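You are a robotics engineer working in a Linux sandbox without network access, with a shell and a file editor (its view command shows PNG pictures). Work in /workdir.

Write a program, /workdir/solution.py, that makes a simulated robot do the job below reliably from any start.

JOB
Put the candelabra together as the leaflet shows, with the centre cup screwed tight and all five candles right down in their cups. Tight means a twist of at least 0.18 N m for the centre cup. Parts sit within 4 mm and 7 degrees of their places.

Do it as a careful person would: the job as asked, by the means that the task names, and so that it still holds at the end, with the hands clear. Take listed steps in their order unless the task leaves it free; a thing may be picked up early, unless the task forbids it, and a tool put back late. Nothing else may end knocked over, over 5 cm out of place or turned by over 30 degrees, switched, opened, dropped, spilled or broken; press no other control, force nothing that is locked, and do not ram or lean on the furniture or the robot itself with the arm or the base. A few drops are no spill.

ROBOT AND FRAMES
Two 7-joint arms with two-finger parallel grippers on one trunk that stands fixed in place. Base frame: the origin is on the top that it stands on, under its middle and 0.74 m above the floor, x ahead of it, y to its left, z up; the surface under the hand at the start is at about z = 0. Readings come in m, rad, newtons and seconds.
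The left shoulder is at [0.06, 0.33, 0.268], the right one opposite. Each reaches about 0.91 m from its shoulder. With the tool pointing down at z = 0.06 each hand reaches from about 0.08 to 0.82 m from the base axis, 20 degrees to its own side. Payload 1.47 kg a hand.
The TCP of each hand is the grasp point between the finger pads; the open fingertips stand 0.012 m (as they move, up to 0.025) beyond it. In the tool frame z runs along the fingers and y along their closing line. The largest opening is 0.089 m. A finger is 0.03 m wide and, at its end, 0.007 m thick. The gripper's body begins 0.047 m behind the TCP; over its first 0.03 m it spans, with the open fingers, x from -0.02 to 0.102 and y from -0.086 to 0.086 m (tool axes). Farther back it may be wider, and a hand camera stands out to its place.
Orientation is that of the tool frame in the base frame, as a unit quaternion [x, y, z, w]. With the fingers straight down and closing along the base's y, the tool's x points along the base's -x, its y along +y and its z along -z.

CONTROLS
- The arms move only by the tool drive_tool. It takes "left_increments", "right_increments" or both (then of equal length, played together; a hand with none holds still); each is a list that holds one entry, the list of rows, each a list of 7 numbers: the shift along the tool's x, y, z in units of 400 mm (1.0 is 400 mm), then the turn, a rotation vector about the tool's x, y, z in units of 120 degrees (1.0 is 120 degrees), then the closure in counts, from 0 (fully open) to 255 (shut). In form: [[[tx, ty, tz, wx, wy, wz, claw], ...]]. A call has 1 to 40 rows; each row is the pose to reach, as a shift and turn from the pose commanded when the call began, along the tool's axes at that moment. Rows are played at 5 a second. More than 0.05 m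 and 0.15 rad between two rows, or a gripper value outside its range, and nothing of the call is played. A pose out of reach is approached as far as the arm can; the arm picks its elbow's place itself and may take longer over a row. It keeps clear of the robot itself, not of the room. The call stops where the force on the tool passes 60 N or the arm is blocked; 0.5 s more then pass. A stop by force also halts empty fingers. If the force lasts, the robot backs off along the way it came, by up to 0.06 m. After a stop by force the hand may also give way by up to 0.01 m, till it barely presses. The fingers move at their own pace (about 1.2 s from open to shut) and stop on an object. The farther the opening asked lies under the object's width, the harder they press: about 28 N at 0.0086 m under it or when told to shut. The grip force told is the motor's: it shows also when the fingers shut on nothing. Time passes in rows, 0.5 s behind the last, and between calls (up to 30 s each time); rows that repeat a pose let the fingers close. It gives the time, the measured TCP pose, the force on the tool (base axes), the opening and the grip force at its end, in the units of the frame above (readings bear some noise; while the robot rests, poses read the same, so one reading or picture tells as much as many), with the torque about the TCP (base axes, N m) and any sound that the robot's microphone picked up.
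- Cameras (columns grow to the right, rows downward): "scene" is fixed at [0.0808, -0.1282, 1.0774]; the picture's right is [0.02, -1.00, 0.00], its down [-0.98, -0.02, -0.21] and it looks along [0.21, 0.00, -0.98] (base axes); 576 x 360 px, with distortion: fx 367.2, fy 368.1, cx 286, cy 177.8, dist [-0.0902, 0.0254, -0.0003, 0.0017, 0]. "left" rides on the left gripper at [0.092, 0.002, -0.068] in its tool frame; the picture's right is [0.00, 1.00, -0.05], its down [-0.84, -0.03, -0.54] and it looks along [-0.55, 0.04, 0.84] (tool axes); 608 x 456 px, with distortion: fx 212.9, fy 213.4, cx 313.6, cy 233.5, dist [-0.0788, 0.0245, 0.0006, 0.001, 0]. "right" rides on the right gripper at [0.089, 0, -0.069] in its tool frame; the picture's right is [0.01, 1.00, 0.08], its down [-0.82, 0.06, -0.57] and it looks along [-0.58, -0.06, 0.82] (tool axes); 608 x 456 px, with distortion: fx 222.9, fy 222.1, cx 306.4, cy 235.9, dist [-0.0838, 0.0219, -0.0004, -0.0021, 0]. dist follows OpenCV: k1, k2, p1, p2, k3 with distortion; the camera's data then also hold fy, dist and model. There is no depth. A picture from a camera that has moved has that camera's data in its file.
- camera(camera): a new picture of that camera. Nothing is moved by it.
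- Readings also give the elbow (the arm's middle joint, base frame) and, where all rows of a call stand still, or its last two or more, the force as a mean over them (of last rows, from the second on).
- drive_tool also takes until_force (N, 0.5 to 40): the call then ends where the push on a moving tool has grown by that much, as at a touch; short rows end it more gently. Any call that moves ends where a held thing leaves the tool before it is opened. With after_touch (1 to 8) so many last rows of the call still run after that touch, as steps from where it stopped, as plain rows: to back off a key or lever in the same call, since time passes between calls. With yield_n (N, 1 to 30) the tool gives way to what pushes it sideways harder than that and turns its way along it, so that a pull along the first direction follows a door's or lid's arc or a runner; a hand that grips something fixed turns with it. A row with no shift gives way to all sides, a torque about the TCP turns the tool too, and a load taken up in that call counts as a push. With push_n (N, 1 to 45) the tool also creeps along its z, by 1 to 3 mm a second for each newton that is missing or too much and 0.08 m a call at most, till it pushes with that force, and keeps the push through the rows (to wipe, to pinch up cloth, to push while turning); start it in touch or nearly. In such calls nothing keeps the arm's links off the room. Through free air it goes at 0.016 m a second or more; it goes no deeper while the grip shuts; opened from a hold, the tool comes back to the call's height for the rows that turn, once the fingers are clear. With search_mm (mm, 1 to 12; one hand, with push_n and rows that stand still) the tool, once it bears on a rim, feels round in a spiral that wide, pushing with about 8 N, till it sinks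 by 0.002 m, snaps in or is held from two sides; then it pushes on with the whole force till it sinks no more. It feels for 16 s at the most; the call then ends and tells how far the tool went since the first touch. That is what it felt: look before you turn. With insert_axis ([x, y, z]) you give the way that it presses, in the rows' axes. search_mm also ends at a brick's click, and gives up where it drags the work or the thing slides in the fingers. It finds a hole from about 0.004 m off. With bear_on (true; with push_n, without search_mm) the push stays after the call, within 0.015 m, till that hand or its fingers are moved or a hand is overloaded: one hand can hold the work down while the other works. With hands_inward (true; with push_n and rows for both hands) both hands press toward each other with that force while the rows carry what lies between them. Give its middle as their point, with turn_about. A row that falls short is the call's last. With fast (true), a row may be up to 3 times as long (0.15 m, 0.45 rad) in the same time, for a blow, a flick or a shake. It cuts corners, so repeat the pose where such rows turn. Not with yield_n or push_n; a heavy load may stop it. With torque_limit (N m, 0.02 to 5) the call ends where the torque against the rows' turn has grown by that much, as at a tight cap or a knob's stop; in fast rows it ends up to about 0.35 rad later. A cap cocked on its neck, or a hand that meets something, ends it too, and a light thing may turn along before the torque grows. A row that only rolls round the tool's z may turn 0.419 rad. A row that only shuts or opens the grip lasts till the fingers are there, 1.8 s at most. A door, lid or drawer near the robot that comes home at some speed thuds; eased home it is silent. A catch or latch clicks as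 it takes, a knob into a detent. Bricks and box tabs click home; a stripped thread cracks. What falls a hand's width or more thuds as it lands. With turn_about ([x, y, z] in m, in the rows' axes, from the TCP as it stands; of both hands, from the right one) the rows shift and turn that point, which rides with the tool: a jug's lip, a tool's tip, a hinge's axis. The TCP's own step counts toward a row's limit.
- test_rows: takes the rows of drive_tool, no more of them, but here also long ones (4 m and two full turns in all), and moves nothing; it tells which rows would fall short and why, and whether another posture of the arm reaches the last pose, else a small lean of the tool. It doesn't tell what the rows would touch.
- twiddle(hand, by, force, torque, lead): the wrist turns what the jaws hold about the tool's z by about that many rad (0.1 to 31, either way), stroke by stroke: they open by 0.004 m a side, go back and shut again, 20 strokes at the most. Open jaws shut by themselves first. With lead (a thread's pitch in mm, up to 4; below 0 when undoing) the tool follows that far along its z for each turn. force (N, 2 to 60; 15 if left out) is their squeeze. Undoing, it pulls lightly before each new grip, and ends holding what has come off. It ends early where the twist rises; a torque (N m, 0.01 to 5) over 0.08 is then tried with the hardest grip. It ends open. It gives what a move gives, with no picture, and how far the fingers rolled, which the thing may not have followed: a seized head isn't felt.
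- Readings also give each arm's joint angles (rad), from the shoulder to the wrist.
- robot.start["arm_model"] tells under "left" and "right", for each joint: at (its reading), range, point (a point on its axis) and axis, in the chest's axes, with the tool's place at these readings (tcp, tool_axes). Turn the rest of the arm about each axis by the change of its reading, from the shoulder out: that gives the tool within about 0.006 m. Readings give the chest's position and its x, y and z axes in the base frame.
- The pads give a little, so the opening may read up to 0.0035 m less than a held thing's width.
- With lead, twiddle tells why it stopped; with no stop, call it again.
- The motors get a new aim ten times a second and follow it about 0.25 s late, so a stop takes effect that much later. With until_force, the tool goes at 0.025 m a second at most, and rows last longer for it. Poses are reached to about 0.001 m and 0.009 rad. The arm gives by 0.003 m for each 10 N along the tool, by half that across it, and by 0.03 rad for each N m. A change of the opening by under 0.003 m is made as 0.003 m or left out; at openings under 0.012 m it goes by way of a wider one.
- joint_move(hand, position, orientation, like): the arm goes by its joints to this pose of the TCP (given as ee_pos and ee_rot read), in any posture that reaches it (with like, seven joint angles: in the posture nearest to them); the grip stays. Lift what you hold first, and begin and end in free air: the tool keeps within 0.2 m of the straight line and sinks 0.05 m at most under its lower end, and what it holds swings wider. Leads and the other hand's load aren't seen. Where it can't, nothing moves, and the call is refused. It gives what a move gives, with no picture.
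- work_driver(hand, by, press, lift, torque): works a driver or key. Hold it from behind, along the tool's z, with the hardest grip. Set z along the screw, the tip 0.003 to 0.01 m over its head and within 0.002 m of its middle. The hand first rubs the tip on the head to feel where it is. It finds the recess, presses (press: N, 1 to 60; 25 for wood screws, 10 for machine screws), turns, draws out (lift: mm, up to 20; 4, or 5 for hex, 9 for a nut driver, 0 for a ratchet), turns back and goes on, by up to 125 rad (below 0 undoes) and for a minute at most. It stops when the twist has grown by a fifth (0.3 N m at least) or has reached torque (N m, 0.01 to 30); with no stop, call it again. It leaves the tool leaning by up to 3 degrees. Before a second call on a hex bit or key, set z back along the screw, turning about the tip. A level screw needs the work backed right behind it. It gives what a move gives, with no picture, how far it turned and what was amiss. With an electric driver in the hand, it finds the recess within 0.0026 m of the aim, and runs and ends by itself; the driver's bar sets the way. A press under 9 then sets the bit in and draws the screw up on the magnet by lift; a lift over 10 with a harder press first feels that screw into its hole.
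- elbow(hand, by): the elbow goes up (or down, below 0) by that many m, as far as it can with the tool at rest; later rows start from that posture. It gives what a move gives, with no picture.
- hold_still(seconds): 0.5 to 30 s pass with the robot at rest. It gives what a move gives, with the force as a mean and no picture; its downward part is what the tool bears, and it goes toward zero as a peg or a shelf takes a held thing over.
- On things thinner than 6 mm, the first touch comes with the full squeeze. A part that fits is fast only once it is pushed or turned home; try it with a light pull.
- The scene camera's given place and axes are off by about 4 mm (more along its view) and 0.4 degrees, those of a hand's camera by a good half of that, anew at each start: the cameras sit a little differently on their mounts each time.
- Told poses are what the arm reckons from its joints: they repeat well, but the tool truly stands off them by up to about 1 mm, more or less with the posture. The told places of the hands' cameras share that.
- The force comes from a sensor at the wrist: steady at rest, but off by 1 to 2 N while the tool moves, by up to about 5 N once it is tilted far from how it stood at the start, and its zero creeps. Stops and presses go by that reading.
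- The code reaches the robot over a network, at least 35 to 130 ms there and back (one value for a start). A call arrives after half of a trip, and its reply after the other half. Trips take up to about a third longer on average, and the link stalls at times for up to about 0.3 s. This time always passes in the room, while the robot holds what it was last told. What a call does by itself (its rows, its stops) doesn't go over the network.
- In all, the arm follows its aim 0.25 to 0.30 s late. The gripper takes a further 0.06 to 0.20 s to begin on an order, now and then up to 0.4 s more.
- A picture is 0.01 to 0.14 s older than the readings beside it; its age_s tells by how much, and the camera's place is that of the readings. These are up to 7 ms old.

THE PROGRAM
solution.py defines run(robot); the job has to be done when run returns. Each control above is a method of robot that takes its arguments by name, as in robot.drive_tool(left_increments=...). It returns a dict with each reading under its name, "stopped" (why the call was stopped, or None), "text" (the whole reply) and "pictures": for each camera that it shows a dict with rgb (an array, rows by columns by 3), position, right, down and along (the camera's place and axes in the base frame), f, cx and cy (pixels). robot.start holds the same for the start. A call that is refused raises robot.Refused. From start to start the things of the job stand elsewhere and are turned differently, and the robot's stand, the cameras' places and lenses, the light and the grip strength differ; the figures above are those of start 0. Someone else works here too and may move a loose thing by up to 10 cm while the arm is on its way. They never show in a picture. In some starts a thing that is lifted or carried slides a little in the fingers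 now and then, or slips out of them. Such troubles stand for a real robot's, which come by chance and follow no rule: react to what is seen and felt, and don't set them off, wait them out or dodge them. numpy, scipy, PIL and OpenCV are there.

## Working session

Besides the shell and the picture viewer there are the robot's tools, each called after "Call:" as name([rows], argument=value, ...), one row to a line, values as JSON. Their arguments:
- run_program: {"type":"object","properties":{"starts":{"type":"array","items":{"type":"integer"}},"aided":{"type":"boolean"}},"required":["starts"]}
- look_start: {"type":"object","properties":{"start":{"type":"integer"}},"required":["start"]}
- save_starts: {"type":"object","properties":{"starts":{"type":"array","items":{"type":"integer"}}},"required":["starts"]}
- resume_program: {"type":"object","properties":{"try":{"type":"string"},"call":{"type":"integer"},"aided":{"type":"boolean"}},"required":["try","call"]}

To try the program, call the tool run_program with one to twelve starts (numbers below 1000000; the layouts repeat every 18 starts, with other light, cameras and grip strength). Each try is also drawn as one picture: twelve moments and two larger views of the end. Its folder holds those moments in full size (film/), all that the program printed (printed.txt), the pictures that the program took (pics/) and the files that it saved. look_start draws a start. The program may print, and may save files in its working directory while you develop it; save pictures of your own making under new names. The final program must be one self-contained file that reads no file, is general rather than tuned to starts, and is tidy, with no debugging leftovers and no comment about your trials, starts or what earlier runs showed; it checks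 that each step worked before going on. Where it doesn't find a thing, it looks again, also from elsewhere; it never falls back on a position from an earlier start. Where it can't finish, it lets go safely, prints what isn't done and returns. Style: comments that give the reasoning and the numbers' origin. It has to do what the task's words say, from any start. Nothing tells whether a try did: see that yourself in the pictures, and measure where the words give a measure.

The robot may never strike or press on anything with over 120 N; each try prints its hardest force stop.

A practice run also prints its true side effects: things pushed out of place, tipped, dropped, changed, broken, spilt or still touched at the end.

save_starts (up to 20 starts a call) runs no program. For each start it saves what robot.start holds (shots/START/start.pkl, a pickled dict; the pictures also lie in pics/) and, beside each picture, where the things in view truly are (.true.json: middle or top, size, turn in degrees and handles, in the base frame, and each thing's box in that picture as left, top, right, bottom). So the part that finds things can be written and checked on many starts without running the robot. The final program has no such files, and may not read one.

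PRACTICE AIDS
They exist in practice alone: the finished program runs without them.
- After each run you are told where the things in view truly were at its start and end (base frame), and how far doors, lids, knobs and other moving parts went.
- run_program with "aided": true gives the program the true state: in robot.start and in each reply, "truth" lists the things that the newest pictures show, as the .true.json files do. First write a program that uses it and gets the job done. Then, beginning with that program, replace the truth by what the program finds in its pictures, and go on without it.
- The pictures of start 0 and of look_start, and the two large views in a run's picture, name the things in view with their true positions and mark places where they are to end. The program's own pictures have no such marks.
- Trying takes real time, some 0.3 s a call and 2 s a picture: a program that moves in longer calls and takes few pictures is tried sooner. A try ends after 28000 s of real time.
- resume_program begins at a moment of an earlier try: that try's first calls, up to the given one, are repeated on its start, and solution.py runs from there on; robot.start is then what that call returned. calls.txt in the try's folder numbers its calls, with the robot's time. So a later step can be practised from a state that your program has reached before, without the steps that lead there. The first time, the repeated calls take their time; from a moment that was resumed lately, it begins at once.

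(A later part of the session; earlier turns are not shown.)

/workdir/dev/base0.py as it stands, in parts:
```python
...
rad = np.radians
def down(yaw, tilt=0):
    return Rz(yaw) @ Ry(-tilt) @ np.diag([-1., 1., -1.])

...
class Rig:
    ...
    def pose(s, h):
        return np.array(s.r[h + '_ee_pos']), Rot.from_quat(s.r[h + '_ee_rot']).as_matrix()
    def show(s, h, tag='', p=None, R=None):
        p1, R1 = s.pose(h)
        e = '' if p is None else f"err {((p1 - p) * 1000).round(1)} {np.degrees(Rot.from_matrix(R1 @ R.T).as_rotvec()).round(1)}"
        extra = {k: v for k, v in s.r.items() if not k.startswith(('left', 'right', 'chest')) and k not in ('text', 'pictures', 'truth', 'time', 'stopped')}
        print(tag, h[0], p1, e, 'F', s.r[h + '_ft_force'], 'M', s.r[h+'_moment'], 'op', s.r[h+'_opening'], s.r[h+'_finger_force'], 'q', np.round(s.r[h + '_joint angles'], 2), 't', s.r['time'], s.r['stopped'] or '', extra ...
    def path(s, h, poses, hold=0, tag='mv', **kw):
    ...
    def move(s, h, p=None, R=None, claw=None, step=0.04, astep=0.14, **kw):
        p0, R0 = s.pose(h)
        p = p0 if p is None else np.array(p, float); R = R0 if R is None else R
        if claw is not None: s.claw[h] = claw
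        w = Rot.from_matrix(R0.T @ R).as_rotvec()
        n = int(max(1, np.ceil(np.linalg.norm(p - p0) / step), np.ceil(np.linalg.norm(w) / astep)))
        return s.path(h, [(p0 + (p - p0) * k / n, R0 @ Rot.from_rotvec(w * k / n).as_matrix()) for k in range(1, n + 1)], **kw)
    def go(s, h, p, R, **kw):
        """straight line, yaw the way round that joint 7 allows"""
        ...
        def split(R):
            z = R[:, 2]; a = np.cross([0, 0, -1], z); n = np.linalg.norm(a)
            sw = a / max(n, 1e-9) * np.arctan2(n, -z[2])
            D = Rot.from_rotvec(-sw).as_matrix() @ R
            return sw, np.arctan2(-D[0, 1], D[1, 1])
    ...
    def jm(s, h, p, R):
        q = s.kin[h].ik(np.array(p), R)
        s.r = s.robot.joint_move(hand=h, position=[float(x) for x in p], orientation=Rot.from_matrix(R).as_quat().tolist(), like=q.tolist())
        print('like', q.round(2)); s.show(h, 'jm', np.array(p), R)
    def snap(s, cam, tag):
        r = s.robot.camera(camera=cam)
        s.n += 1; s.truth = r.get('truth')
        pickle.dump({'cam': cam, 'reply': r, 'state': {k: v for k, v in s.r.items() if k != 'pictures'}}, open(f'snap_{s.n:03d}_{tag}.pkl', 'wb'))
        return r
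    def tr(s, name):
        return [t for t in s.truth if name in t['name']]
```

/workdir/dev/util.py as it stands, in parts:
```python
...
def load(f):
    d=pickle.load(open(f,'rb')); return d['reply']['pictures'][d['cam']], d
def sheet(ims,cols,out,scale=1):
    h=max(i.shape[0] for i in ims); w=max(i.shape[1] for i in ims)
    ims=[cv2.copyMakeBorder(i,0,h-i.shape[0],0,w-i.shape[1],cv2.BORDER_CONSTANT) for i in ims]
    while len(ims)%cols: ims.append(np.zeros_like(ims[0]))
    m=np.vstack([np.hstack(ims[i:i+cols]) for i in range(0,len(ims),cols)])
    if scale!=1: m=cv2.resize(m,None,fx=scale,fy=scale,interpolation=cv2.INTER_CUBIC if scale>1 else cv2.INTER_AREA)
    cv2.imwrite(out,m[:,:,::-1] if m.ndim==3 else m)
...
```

View /workdir/view/a.png

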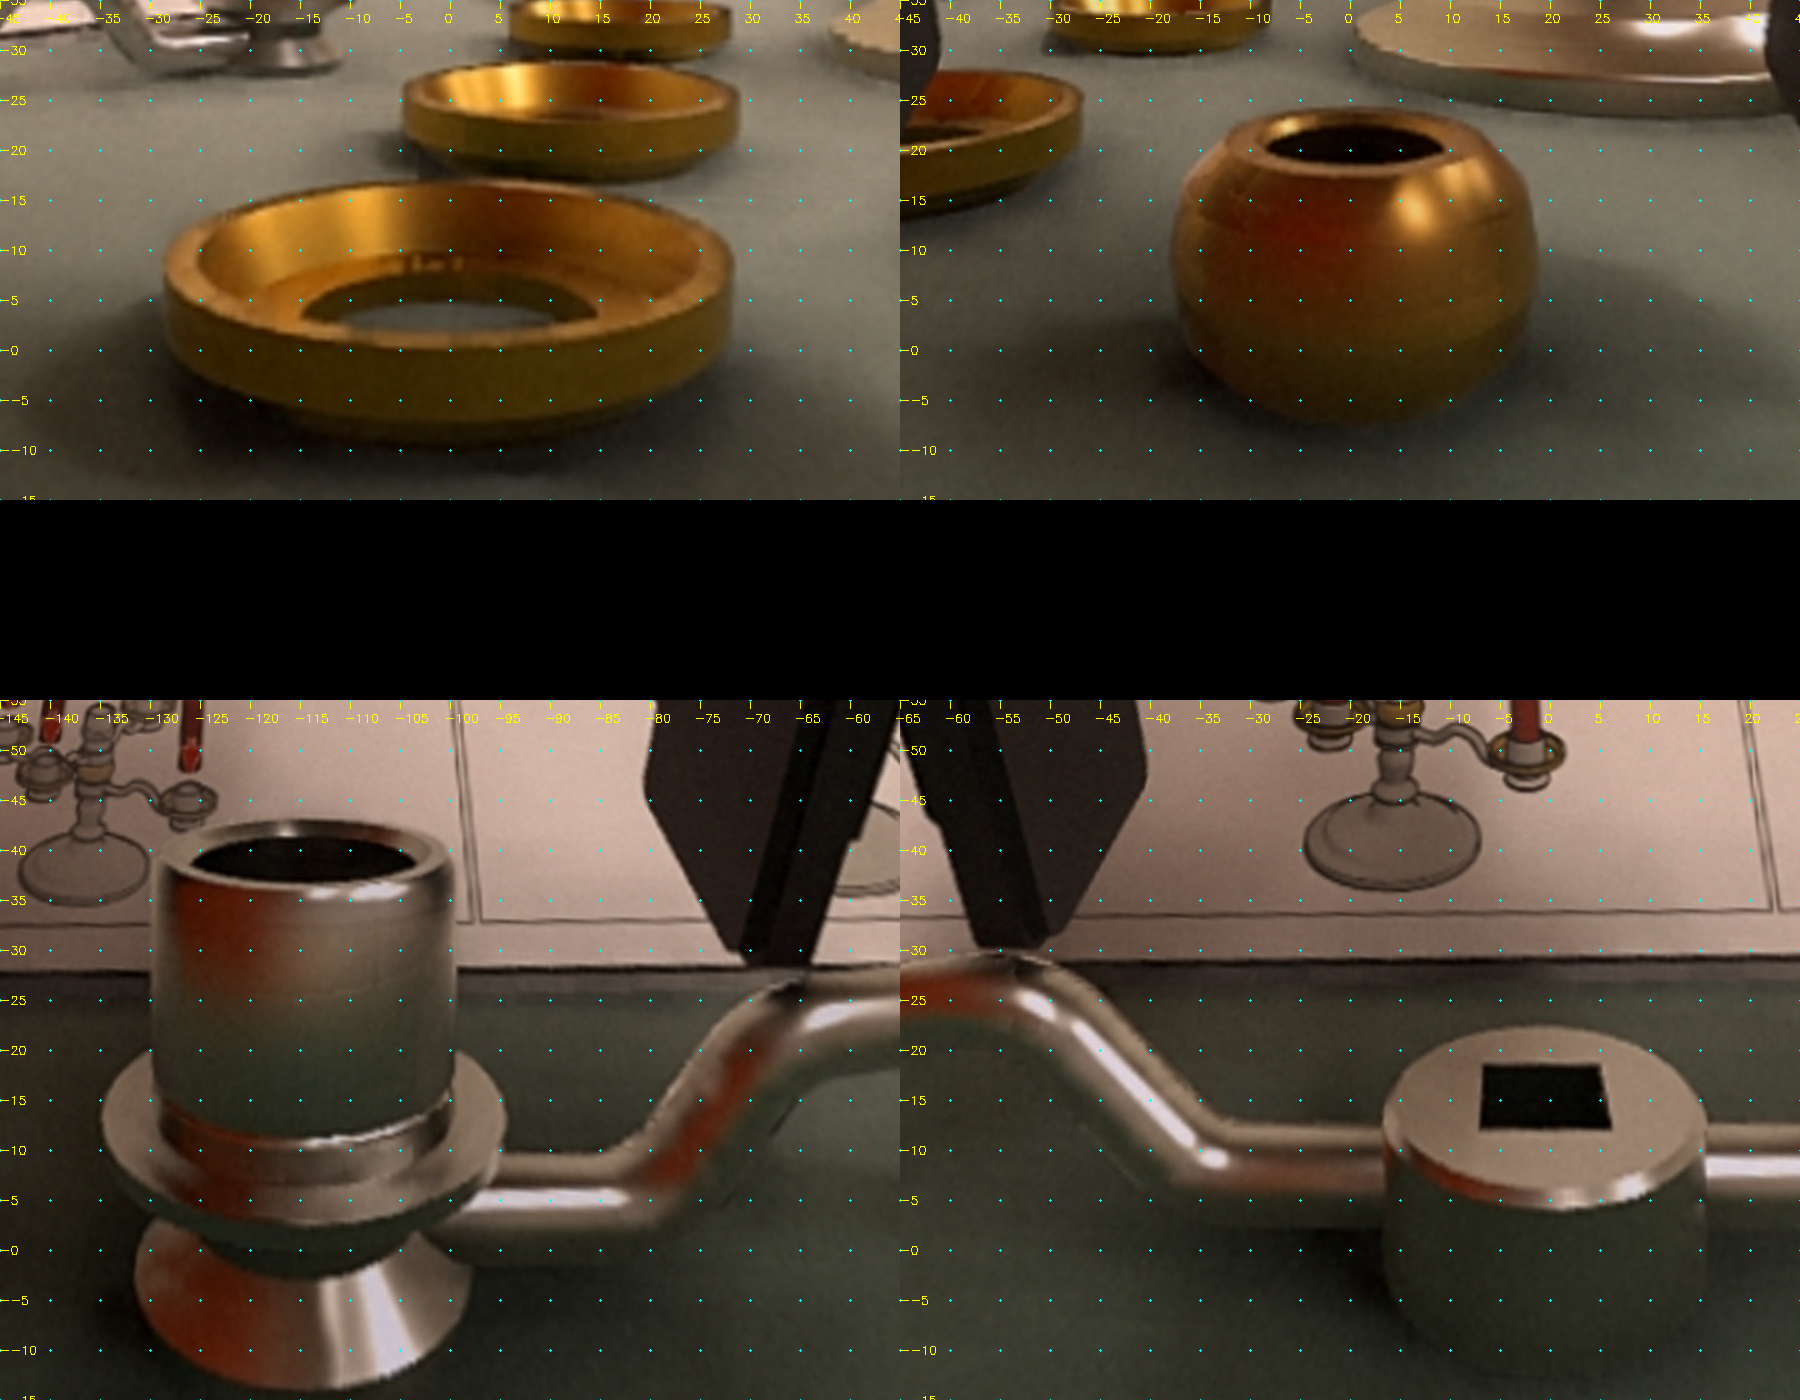

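View /workdir/view/b.png

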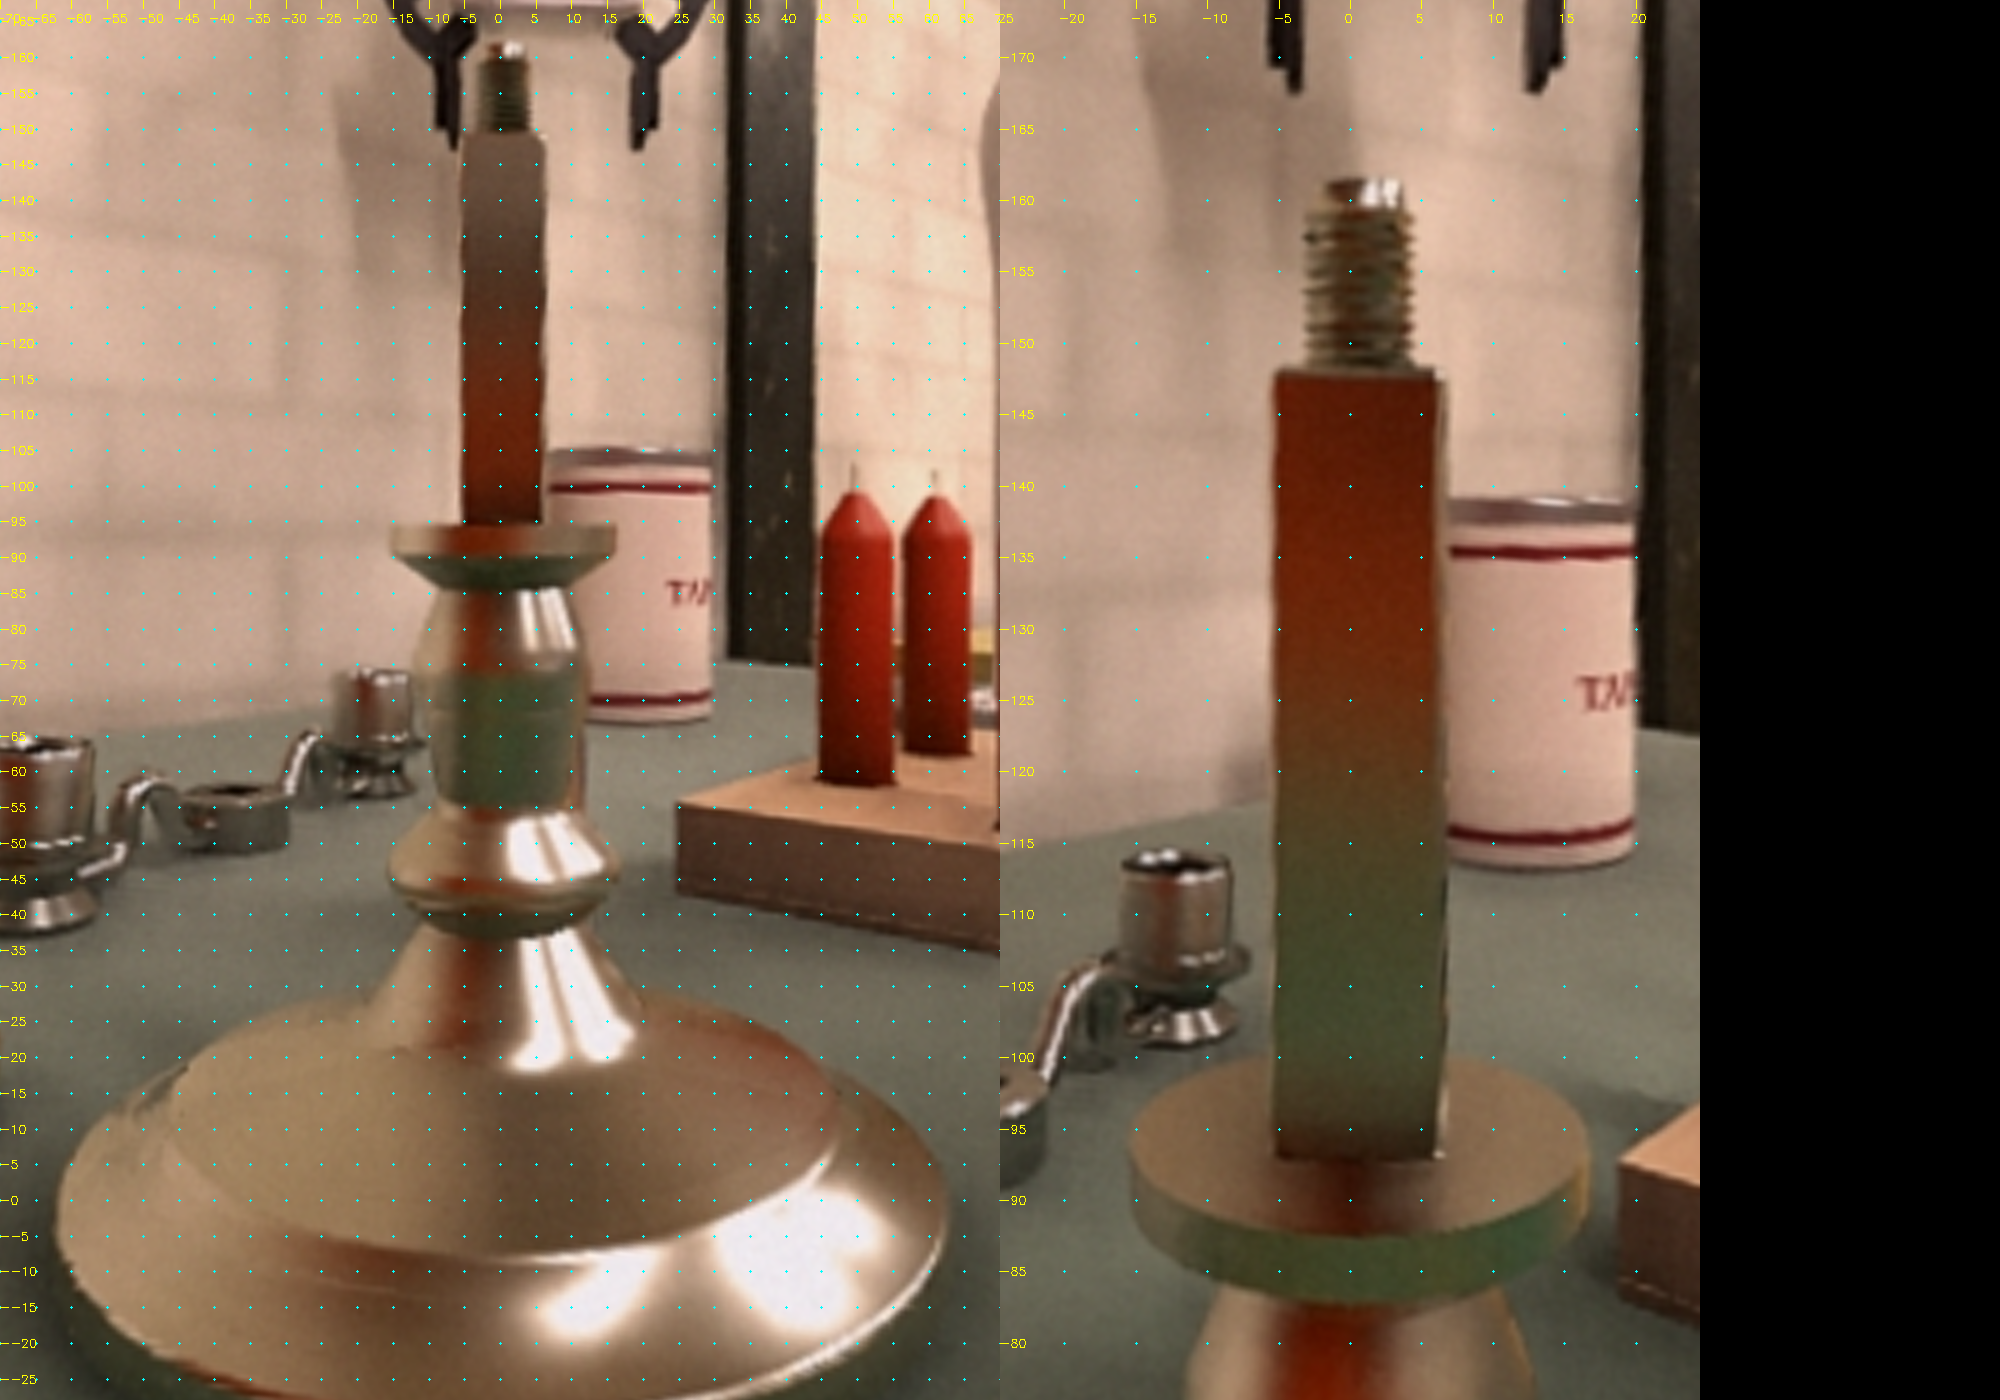

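```bash
cd /workdir; cat dev/base0.py > solution.py; cat >> solution.py <<'EOF'

def run(robot):
    g = Rig(robot)
    h = 'left'
    z0 = -0.0063
    g.go('right', [0.3, -0.45, 0.3], down(rad(-90)))
    g.jm(h, [0.35, 0.3, 0.3], down(rad(90)))
    for c in (0, 40, 80, 120, 160, 200, 230, 255):
        g.move(h, claw=c, tag=f'claw{c}'); g.snap(h, f'claw{c}')
    g.move(h, claw=0)
    f = np.array([0.3245, 0.072, z0])
    Z = np.array([0, 0, 1.])
    # finger length at several openings
    R = down(rad(90))
    g.go(h, [0.33, 0.36, 0.1], R)
    for c in (0, 80, 160, 255):
        g.move(h, [0.33, 0.36, z0 + 0.033], claw=c, hold=5)
        g.move(h, [0.33, 0.36, z0], step=0.001, until_force=3, tag='touch')
    g.move(h, [0.33, 0.36, 0.25], claw=0)
    R = down(rad(179))
    g.go(h, f + Z * 0.25, R)
    g.move(h, f + Z * 0.14, R, claw=120)
    g.move(h, claw=255)
    print(robot.hold_still(seconds=1)['text'])
    g.move(h, f + Z * 0.15, R, hold=4, tag='lifted foot')
    g.move(h, f + Z * 0.141, R, hold=2)
    g.move(h, claw=100)
    g.move(h, f + Z * 0.25, R)
    g.snap(h, 'foot')
    t = g.tr('foot')[0]; print(t); f[:2] = t['centre'][:2]; fy = t['yaw'] % 90
    def pick(p, yaw, z, claw=100):
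        R = down(rad(yaw))
        g.claw[h] = claw
        g.go(h, [*p, 0.25], R)
        g.move(h, [*p, z0 + z + 0.03], R)
        g.move(h, [*p, z0 + z], R, hold=2)
        g.snap(h, 'pre')
        g.move(h, claw=255, tag='shut')
        g.move(h, [*p, 0.25], R, hold=4, tag='lifted')
        g.snap(h, 'held')
    def put(yaw, z, zend, ztop=0.163):
        R = down(rad(yaw))
        g.go(h, f + Z * 0.25, R)
        g.move(h, f + Z * (ztop + z), R)
        g.move(h, f + Z * (ztop + z), R, hold=2)
        g.snap(h, 'over')
        g.move(h, f + Z * (zend + z - 0.004), R, until_force=4, step=0.002, tag='down')
        g.snap(h, 'touch')
        if g.pose(h)[0][2] > z0 + zend + z + 0.003:
            r = g.move(h, push_n=6, search_mm=3, hold=2, tag='search'); print(r['text'][:300], r['text'][-500:])
            g.move(h, [*g.pose(h)[0][:2], z0 + zend + z - 0.004], R, until_force=4, step=0.002, tag='down')
            g.snap(h, 'touch')
        print([(t['name'], t['centre'], t['yaw'], t['tilt']) for t in g.truth if np.hypot(*(t['centre'] - f)[:2]) < 0.03])
    def leave():
        g.move(h, claw=100)
        g.move(h, [*g.pose(h)[0][:2], 0.25])
        g.snap(h, 'after')
        print([(t['name'], t['centre'], t['yaw'], t['tilt']) for t in g.truth if np.hypot(*(t['centre'] - f)[:2]) < 0.03])
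        f[:2] = g.tr('foot')[0]['centre'][:2]
    pick([0.599, 0.157], 224, 0.026); put(fy + 90, 0.026, 0.095); leave()
    pick([0.385, 0.225], 180, 0.026); put(fy + 90, 0.026, 0.111); leave()
    pick([0.403, -0.141], 247, 0.026); put(fy + 180, 0.026, 0.133); leave()
    pick([0.319, -0.063], 130, 0.05); put(180, 0.05, 0.156)
    g.snap('scene', 'scene')
EOF
```

```text
(no output)
```

Call:
run_program(starts=[5], aided=true)

```text
start 5: the program ran to its end; ended at 173 s after 109 calls; force stops 0; side effects: cand cup is still touched; picture: runs/005_start5/film.png
truly, at the start (base frame, m): long branch middle [0.599, 0.157, 0.015], turned 44.0 degrees; spacer bead middle [0.385, 0.225, 0.005], turned 91.0 degrees; short branch middle [0.403, -0.141, 0.015], turned 67.0 degrees; drip pan middle [0.204, 0.233, -0.001], turned -156.0 degrees; drip pan middle [0.433, 0.049, -0.001], turned 130.0 degrees; drip pan middle [0.474, 0.256, -0.001], turned -135.0 degrees; drip pan middle [0.455, 0.165, -0.001], turned 88.0 degrees; red candle middle [0.198, -0.054, 0.048], turned -37.0 degrees; red candle middle [0.161, -0.101, 0.048], turned -159.0 degrees; red candle middle [0.123, -0.148, 0.048], turned -179.0 degrees; red candle middle [0.226, -0.115, 0.048], turned 140.0 degrees; red candle middle [0.189, -0.162, 0.048], turned 6.0 degrees; centre cup middle [0.319, -0.063, 0.017], turned -112.0 degrees; candelabra foot middle [0.325, 0.072, 0.074], turned -91.0 degrees; candle holder block middle [0.184, -0.12, 0.006], turned -128.0 degrees; leaflet middle [0.725, 0.056, 0.126], turned -135.0 degrees
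truly, at the end (base frame, m): long branch middle [0.321, 0.075, 0.11], turned -5.0 degrees; spacer bead middle [0.321, 0.076, 0.116], turned 86.0 degrees; short branch middle [0.321, 0.075, 0.148], turned 85.0 degrees; drip pan middle [0.204, 0.233, -0.001], turned -156.0 degrees; drip pan middle [0.433, 0.049, -0.001], turned 130.0 degrees; drip pan middle [0.474, 0.256, -0.001], turned -135.0 degrees; drip pan middle [0.455, 0.165, -0.001], turned 88.0 degrees; red candle middle [0.198, -0.054, 0.048], turned -37.0 degrees; red candle middle [0.161, -0.101, 0.048], turned -159.0 degrees; red candle middle [0.123, -0.148, 0.048], turned -179.0 degrees; red candle middle [0.226, -0.115, 0.048], turned 140.0 degrees; red candle middle [0.189, -0.162, 0.048], turned 6.0 degrees; centre cup middle [0.321, 0.075, 0.171], turned -58.0 degrees; candelabra foot middle [0.321, 0.075, 0.075], turned -95.0 degrees; wax taper tin middle [0.261, -0.414, 0.06], turned -110.0 degrees; silver polish tin middle [0.241, -0.525, 0.045], turned -162.0 degrees
0.2, -0.9] M [0.08, -0.05, -0.01] op 0.0287 28.1 q [ 0.02 -0.41  0.69  2.42  0.29  1.07  0.53] t 165.9 stopped in row 2 (left hand): the force on the tool changed by as much as was asked; the commanded pose now lies on the row's line, as far along as the tool got {'stopped in row 2 (left hand)': "the force on the tool changed by as much as was asked; the commanded pose now lies on the row's line, as far along as the tool got"}
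search l [0.3228 0.0764 0.203 ] err [-2.1  3.1 -2. ] [-0.8 -0.6 -0.9] F [2.6, -3.0, -1.2] M [0.15, -0.07, -0.01] op 0.0284 28.3 q [ 0.04 -0.43  0.67  2.45  0.31  1.04  0.5 ] t 171.8 stopped in row 3 (left hand): it sank and bears again, or is held from two sides; the commanded pose is now the measured one {'the left tool went since the first touch': [-0.0019, 0.0023, 0.0006], 'stopped in row 3 (left hand)': 'it sank and bears again, or is held from two sides; the commanded pose is now the measured one'}
time: 171.8
left_ee_pos: [0.3228, 0.0764, 0.203]
left_ee_rot: [1.0, -0.006, 0.005, 0.005]
left_ft_force: [2.6, -3.0, -1.2]
left_mean force: [-0.12, 0.69, 5.1]
left_moment: [0.15, -0.07, -0.01]
left_opening: 0.0284
left_finger_force: 28.3
left_joint angles: [0.044, -0.431, 0.667, 2.449, 0.307, 1.045, right_finger_force: 0.0
right_joint angles: [-0.026, -0.778, -0.304, 2.447, -0.209, 1.452, -1.792]
right_elbow: [-0.1098, -0.3409, 0.5119]
left joints allow a turn about the tool's z of: [3.84, -3.142]
the left tool went since the first touch: [-0.0019, 0.0023, 0.0006]
chest position: [-0.0001, 0.0001, 0.2682]
chest axes: [[1.0, 0.0, 0.0], [0.0, 1.0, 0.0], [0.0, 0.0, 1.0]]
stopped in row 3 (left hand): it sank and bears again, or is held from two sides; the commanded pose is now the measured one
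down l [0.324  0.0754 0.2022] err [ 1.2 -1.   6.5] [-0.6 -0.7 -0.2] F [3.8, -2.8, -2.0] M [0.05, -0.18, 0.03] op 0.0284 27.7 q [ 0.04 -0.43  0.67  2.44  0.3   1.04  0.51] t 173.1 stopped in row 4 (left hand): the force on the tool changed by as much as was asked; the commanded pose now lies on the row's line, as far along as the tool got {'stopped in row 4 (left hand)': "the force on the tool changed by as much as was asked; the commanded pose now lies on the row's line, as far along as the tool got"}
[('long branch', [0.321, 0.075, 0.11], -5.0, 0), ('spacer bead', [0.321, 0.076, 0.116], 86.0, 0), ('short branch', [0.321, 0.075, 0.148], 85.0, 0), ('centre cup', [0.321, 0.075, 0.171], -58.0, 0), ('candelabra foot', [0.321, 0.075, 0.075], -95.0, 0)]
```

```bash
cd /workdir; cat > dev/pr.sh <<'EOF'
#!/bin/bash
grep -v -E '^(left|right|chest|time)[_ :]' $1/printed.txt | sed -E "s/ q \[[^]]*\]//; s/\{'stopped.*//; s/; the commanded.*//; s/the force on the tool changed by as much as was asked/TOUCH/" | cut -c1-${2:-260}
EOF
chmod +x dev/pr.sh; dev/pr.sh runs/005_start5 | grep -v '^go' | sed -E 's/ err \[[^]]*\] \[[^]]*\]//' ; python3 -c "
import sys; sys.path.insert(0,'dev')
from util import *
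fs=sorted(glob.glob('runs/005_start5/snap*pkl'))
print([f.split('/')[-1][5:-4] for f in fs])
ims=[load(f)[0]['rgb'][::-1,::-1] for f in fs if 'held' in f or 'over' in f or 'after' in f or 'scene' in f]
sheet(ims,4,'view/a.png',0.8)
"
```

```text
like [ 0.1  -0.65  0.    2.4  -0.    1.39 -1.47]
jm l [0.3499 0.2999 0.3   ] F [0.2, 0.9, 0.1] M [-0.13, 0.03, 0.0] op 0.0888 0.0 t 6.0  
claw0 l [0.3501 0.2998 0.3   ] F [0.2, 1.0, 0.1] M [-0.14, 0.03, 0.0] op 0.0888 0.0 t 6.8  
claw40 l [0.3501 0.2998 0.3   ] F [-0.1, 0.8, -0.2] M [-0.12, -0.02, 0.0] op 0.0749 0.1 t 8.0  
claw80 l [0.3501 0.2998 0.2999] F [-0.1, 1.1, 0.2] M [-0.16, -0.02, 0.0] op 0.0607 0.1 t 9.3  
claw120 l [0.3501 0.2998 0.2999] F [-0.1, 0.6, 0.1] M [-0.08, -0.02, 0.0] op 0.0469 0.0 t 10.5  
claw160 l [0.3501 0.2998 0.2999] F [0.1, 0.8, 0.1] M [-0.11, 0.02, 0.0] op 0.0327 0.2 t 11.5  
claw200 l [0.3501 0.2998 0.2999] F [0.1, 1.0, 0.4] M [-0.14, 0.02, 0.0] op 0.0188 0.0 t 12.5  
claw230 l [0.3501 0.2998 0.2999] F [0.0, 0.8, 0.2] M [-0.11, 0.0, 0.01] op 0.0079 0.1 t 13.6  
claw255 l [0.3501 0.2998 0.2999] F [0.1, 0.6, 0.2] M [-0.09, 0.02, 0.0] op 0.0 22.7 t 14.6  
mv l [0.3501 0.2997 0.2998] F [-0.1, 0.8, 0.1] M [-0.12, -0.01, 0.0] op 0.0888 0.1 t 16.6  
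mv l [0.3305 0.3599 0.0267] F [-0.3, 0.4, 0.0] M [-0.06, -0.05, 0.0] op 0.0888 0.1 t 20.4  
touch l [0.3305 0.3603 0.006 ] F [0.5, 0.8, 1.2] M [-0.06, 0.07, 0.0] op 0.0888 0.4 t 25.4 stopped in row 23 (left hand): TOUCH
mv l [0.3298 0.3603 0.0268] F [0.2, 0.4, -0.1] M [-0.06, 0.02, 0.0] op 0.0607 0.0 t 27.2  
touch l [0.3299 0.3597 0.0145] F [0.2, 0.3, -0.2] M [-0.04, 0.02, 0.0] op 0.0607 0.0 t 30.7 stopped in row 15 (left hand): TOUCH
mv l [0.3302 0.3597 0.0266] F [-0.3, 0.2, 0.1] M [-0.02, -0.04, 0.0] op 0.0327 0.1 t 32.5  
touch l [0.3302 0.3597 0.0184] F [0.1, 0.2, 0.8] M [-0.07, 0.01, 0.01] op 0.0327 0.1 t 35.3 stopped in row 11 (left hand): TOUCH
mv l [0.3297 0.3603 0.0266] F [0.0, 0.7, 0.3] M [-0.09, 0.0, 0.01] op 0.0 22.6 t 37.1  
touch l [0.33   0.3602 0.018 ] F [0.0, 0.5, 0.6] M [-0.08, -0.05, 0.01] op 0.0 22.1 t 39.8 stopped in row 11 (left hand): TOUCH
mv l [0.3299 0.3601 0.2497] F [0.0, 0.6, 0.1] M [-0.08, 0.01, 0.0] op 0.0888 0.0 t 41.6  
mv l [0.3236 0.0731 0.1332] F [-0.3, 0.7, -0.2] M [-0.08, -0.04, 0.0] op 0.0475 0.1 t 45.7  
mv l [0.3239 0.0722 0.1336] F [-0.2, -2.3, 0.3] M [-0.01, -0.02, 0.0] op 0.0119 27.3 t 47.3  
lifted foot l [0.3243 0.0731 0.1401] F [-0.1, 0.4, -13.2] M [-0.06, 0.0, 0.0] op 0.0119 27.7 t 50.4  
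mv l [0.324  0.072  0.1344] F [0.1, 0.8, -13.0] M [-0.12, 0.02, 0.0] op 0.0119 28.1 t 51.6  
mv l [0.3247 0.0722 0.1344] F [0.2, 0.3, 0.2] M [-0.04, 0.02, 0.0] op 0.0541 0.0 t 54.0  
mv l [0.3253 0.0713 0.2476] F [-0.9, 0.0, 0.3] M [0.0, -0.14, -0.01] op 0.0541 0.0 t 55.4  
{'name': 'candelabra foot', 'centre': [0.325, 0.072, 0.074], 'size': [0.12, 0.12, 0.161], 'yaw': -91.0, 'tilt': 0, 'foot_top_z': [-0.006, 0.155]}
mv l [0.5982 0.1568 0.049 ] F [0.2, -0.8, 0.4] M [0.13, 0.03, 0.0] op 0.0541 0.0 t 59.4  
mv l [0.5994 0.1579 0.0201] F [-0.2, 0.5, 0.7] M [-0.07, -0.04, 0.01] op 0.0541 0.0 t 60.5  
shut l [0.5994 0.1579 0.0203] F [-0.3, 1.0, 1.3] M [-0.12, -0.02, 0.0] op 0.032 27.8 t 62.0  
lifted l [0.5986 0.1568 0.25  ] F [0.4, 0.3, -1.6] M [-0.04, 0.05, 0.0] op 0.032 27.8 t 64.5  
mv l [0.3258 0.0717 0.1829] F [0.4, 0.1, -1.4] M [-0.03, 0.04, 0.0] op 0.032 27.8 t 67.9  
mv l [0.3245 0.0724 0.1822] F [-0.2, 0.7, -1.6] M [-0.1, -0.04, 0.01] op 0.032 27.6 t 69.0  
down l [0.3255 0.0719 0.1722] F [-0.1, 0.6, -1.3] M [-0.07, -0.04, 0.0] op 0.032 27.8 t 71.2 stopped in row 8 (left hand): TOUCH
search l [0.3264 0.0719 0.1198] F [-0.2, -0.6, 0.7] M [-0.01, -0.01, 0.01] op 0.032 27.9 t 85.3 stopped in row 3 (left hand): it sank and bears again, or is held from two sides
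the left tool went since the first touch: [0.0006, -0.0002, -0.0005]
stopped in row 3 (left hand): it sank and bears again, or is held from two sides
down l [0.3264 0.0718 0.1198] F [-0.8, 0.8, 0.9] M [-0.08, -0.01, 0.01] op 0.032 28.1 t 86.4 stopped in row 3 (left hand): TOUCH
[('long branch', [0.325, 0.072, 0.11], -1.0, 0), ('candelabra foot', [0.325, 0.072, 0.074], -91.0, 0)]
mv l [0.3264 0.0718 0.1197] F [-0.2, 0.5, 0.3] M [-0.07, -0.04, 0.0] op 0.0541 0.0 t 87.6  
mv l [0.326  0.0725 0.2503] F [0.0, 0.7, -0.9] M [-0.1, -0.02, -0.01] op 0.0541 0.0 t 89.0  
[('long branch', [0.325, 0.072, 0.11], -1.0, 0), ('candelabra foot', [0.325, 0.072, 0.074], -91.0, 0)]
mv l [0.386  0.2251 0.0495] F [-0.8, 0.1, 0.1] M [0.0, -0.12, 0.0] op 0.0541 0.2 t 92.4  
mv l [0.385  0.2255 0.0195] F [-0.6, -0.3, -0.1] M [0.04, -0.09, 0.01] op 0.0541 0.0 t 93.6  
shut l [0.385  0.2255 0.0196] F [-0.3, 0.2, 0.2] M [-0.02, -0.04, 0.0] op 0.037 27.2 t 95.5  
lifted l [0.3852 0.2246 0.2501] F [-0.2, 0.5, -0.8] M [-0.06, -0.05, 0.0] op 0.037 26.8 t 98.1  
mv l [0.3253 0.0724 0.1824] F [-0.2, 0.3, -1.1] M [-0.04, -0.03, 0.0] op 0.037 26.8 t 100.9  
mv l [0.325  0.0716 0.1831] F [0.0, -0.2, -0.9] M [0.04, 0.0, 0.0] op 0.037 27.2 t 102.0  
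down l [0.3259 0.0716 0.1307] F [-0.1, -0.1, 1.1] M [0.01, 0.0, 0.0] op 0.037 26.2 t 108.5 stopped in row 29 (left hand): TOUCH
[('long branch', [0.325, 0.072, 0.11], -1.0, 0), ('spacer bead', [0.325, 0.072, 0.116], 90.0, 0), ('candelabra foot', [0.325, 0.072, 0.074], -91.0, 0)]
mv l [0.3259 0.0716 0.1306] F [0.2, -0.2, 0.7] M [0.04, 0.02, 0.0] op 0.0535 0.2 t 109.8  
mv l [0.325  0.0726 0.2498] F [0.0, -0.3, 0.1] M [0.04, -0.01, 0.0] op 0.0535 0.1 t 110.9  
[('long branch', [0.325, 0.072, 0.11], -1.0, 0), ('spacer bead', [0.325, 0.072, 0.116], 90.0, 0), ('candelabra foot', [0.325, 0.072, 0.074], -91.0, 0)]
mv l [ 0.4043 -0.141   0.0505] F [0.0, -0.2, 0.8] M [0.04, 0.0, 0.0] op 0.0535 0.2 t 115.7  
mv l [ 0.4028 -0.1402  0.0195] F [-0.1, 0.1, 0.6] M [-0.01, -0.02, 0.01] op 0.0535 0.1 t 116.9  
shut l [ 0.4029 -0.1415  0.0194] F [0.8, 0.5, 2.5] M [0.01, 0.08, 0.0] op 0.032 28.5 t 119.1  
lifted l [ 0.4028 -0.1404  0.2498] F [-0.1, 0.4, -0.8] M [-0.06, -0.03, 0.0] op 0.032 27.8 t 121.7  
mv l [0.3254 0.0717 0.1822] F [-0.4, -0.3, -0.8] M [0.04, -0.05, 0.0] op 0.032 28.0 t 124.5  
mv l [0.3254 0.072  0.1832] F [-0.4, -0.2, -0.8] M [0.04, -0.07, 0.0] op 0.032 27.8 t 125.7  
down l [0.325  0.0719 0.1661] F [0.2, 0.0, -0.8] M [0.0, 0.03, 0.0] op 0.032 27.8 t 128.4 stopped in row 11 (left hand): TOUCH
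search l [0.3241 0.0727 0.1519] F [0.4, -1.5, -0.5] M [-0.03, 0.02, 0.01] op 0.032 27.9 t 146.2 stopped in row 3 (left hand): it sank and bears again, or is held from two sides
the left tool went since the first touch: [-0.001, 0.001, -0.0007]
stopped in row 3 (left hand): it sank and bears again, or is held from two sides
down l [0.3244 0.0725 0.1519] F [-0.6, -0.2, 0.5] M [-0.02, -0.06, 0.0] op 0.032 27.4 t 147.3 stopped in row 2 (left hand): TOUCH
[('long branch', [0.325, 0.072, 0.11], -1.0, 0), ('spacer bead', [0.325, 0.072, 0.116], 90.0, 0), ('short branch', [0.325, 0.072, 0.148], 89.0, 0), ('candelabra foot', [0.325, 0.072, 0.074], -91.0, 0)]
mv l [0.3244 0.0725 0.1519] F [-0.5, 0.3, 0.3] M [-0.03, -0.08, 0.0] op 0.0541 0.1 t 148.8  
mv l [0.3243 0.0727 0.2499] F [0.0, -0.1, 0.1] M [0.02, -0.01, -0.01] op 0.0541 0.0 t 149.9  
[('long branch', [0.325, 0.072, 0.11], -1.0, 0), ('spacer bead', [0.325, 0.072, 0.116], 90.0, 0), ('short branch', [0.325, 0.072, 0.148], 89.0, 0), ('candelabra foot', [0.325, 0.072, 0.074], -91.0, 0)]
mv l [ 0.3201 -0.0665  0.0758] F [1.8, -4.7, 4.0] M [0.5, 0.1, -0.1] op 0.0541 0.0 t 155.7  
mv l [ 0.3216 -0.0662  0.0492] F [4.9, -9.6, 12.0] M [1.26, 0.43, -0.17] op 0.0541 0.0 t 156.9  
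shut l [ 0.3215 -0.0662  0.0489] F [4.8, -8.5, 10.9] M [1.17, 0.46, -0.17] op 0.0287 28.0 t 158.3  
lifted l [ 0.3156 -0.0525  0.2429] F [-0.4, 0.2, -0.5] M [-0.03, -0.07, 0.0] op 0.0287 27.6 t 160.9  
mv l [0.3249 0.0735 0.2057] F [-1.1, 4.3, 2.0] M [0.21, 0.07, -0.02] op 0.0287 27.7 t 163.7  
mv l [0.3248 0.0733 0.2057] F [0.9, 4.8, -1.2] M [0.32, -0.06, -0.03] op 0.0287 27.6 t 164.9  
down l [0.3249 0.0733 0.205 ] F [0.2, 0.2, -0.9] M [0.08, -0.05, -0.01] op 0.0287 28.1 t 165.9 stopped in row 2 (left hand): TOUCH
search l [0.3228 0.0764 0.203 ] F [2.6, -3.0, -1.2] M [0.15, -0.07, -0.01] op 0.0284 28.3 t 171.8 stopped in row 3 (left hand): it sank and bears again, or is held from two sides
the left tool went since the first touch: [-0.0019, 0.0023, 0.0006]
stopped in row 3 (left hand): it sank and bears again, or is held from two sides
down l [0.324  0.0754 0.2022] F [3.8, -2.8, -2.0] M [0.05, -0.18, 0.03] op 0.0284 27.7 t 173.1 stopped in row 4 (left hand): TOUCH
[('long branch', [0.321, 0.075, 0.11], -5.0, 0), ('spacer bead', [0.321, 0.076, 0.116], 86.0, 0), ('short branch', [0.321, 0.075, 0.148], 85.0, 0), ('centre cup', [0.321, 0.075, 0.171], -58.0, 0), ('candelabra foot', [0.321, 0.075, 0.075], -95.0, 0)]
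['001_claw0', '002_claw40', '003_claw80', '004_claw120', '005_claw160', '006_claw200', '007_claw230', '008_claw255', '009_foot', '010_pre', '011_held', '012_over', '013_touch', '014_touch', '015_after', '016_pre', '017_held', '018_over', '019_touch', '020_after', '021_pre', '022_held', '023_over', '024_touch', '025_touch', '026_after', '027_pre', '028_held', '029_over', '030_touch', '031_touch', '032_scene']
```

View /workdir/view/a.png

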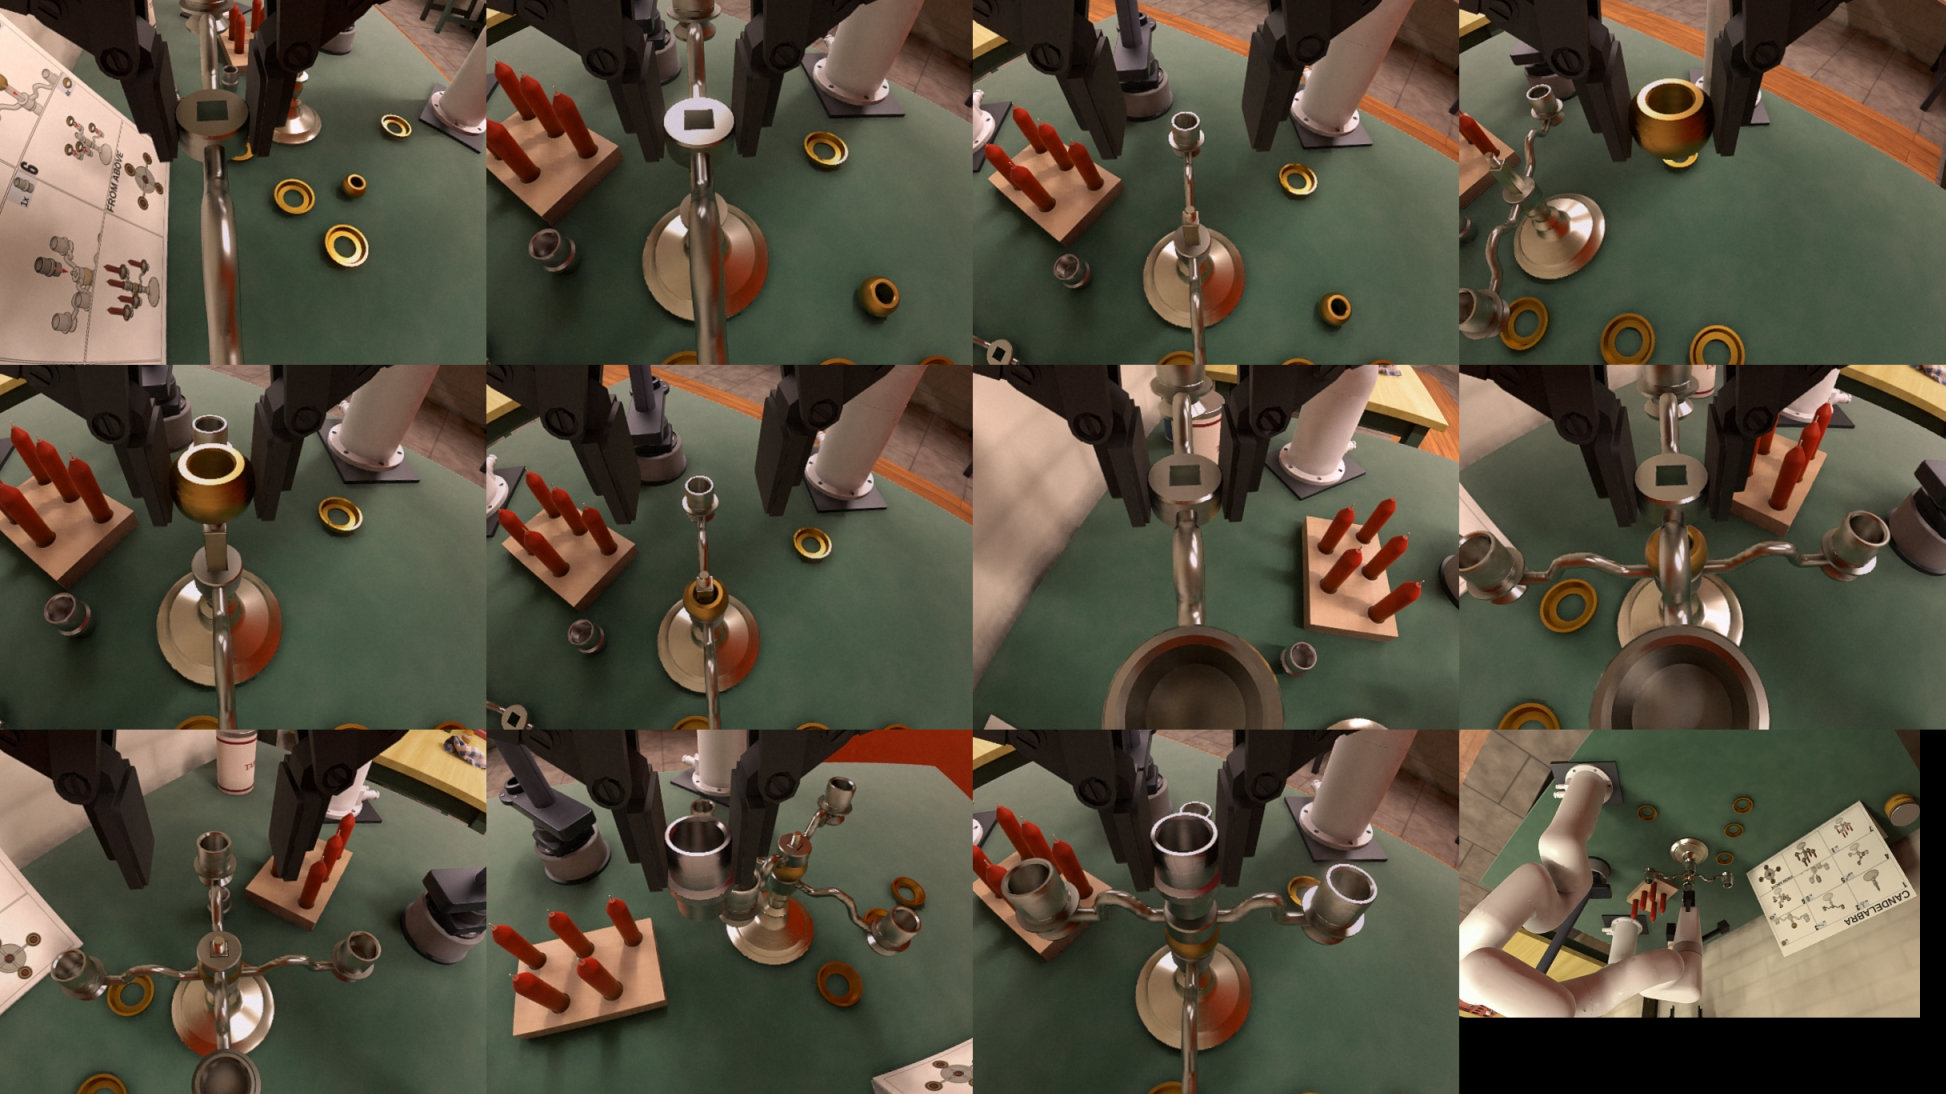

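```bash
cd /workdir; cat dev/base0.py > solution.py; cat >> solution.py <<'EOF'

def run(robot):
    g = Rig(robot)
    print(list(robot.start))
    g.r = robot.hold_still(seconds=0.5)
    h = 'left'
    z0 = -0.0063
    Z = np.array([0, 0, 1.])
    def rep(tag):
        g.snap(h, tag)
        print(tag, [(t['name'], t['centre'], t['yaw'], t['tilt']) for t in g.truth if t['name'] in ('centre cup', 'candelabra foot')])
    g.move(h, claw=130); rep('open')
    f = np.array(g.tr('foot')[0]['centre']); f[2] = z0
    g.move(h, f + Z * 0.205, down(rad(180)), hold=2)
    g.move(h, f + Z * 0.205, down(rad(180)), hold=2)
    for k in range(8):
        g.r = r = robot.twiddle(hand=h, by=6.28, force=15, lead=1.25, torque=0.25)
        g.show(h, 'twiddle'); print(r['text'][r['text'].find('right_elbow'):])
        rep('tw')
        if r['stopped']: break
EOF
```

```text
(no output)
```

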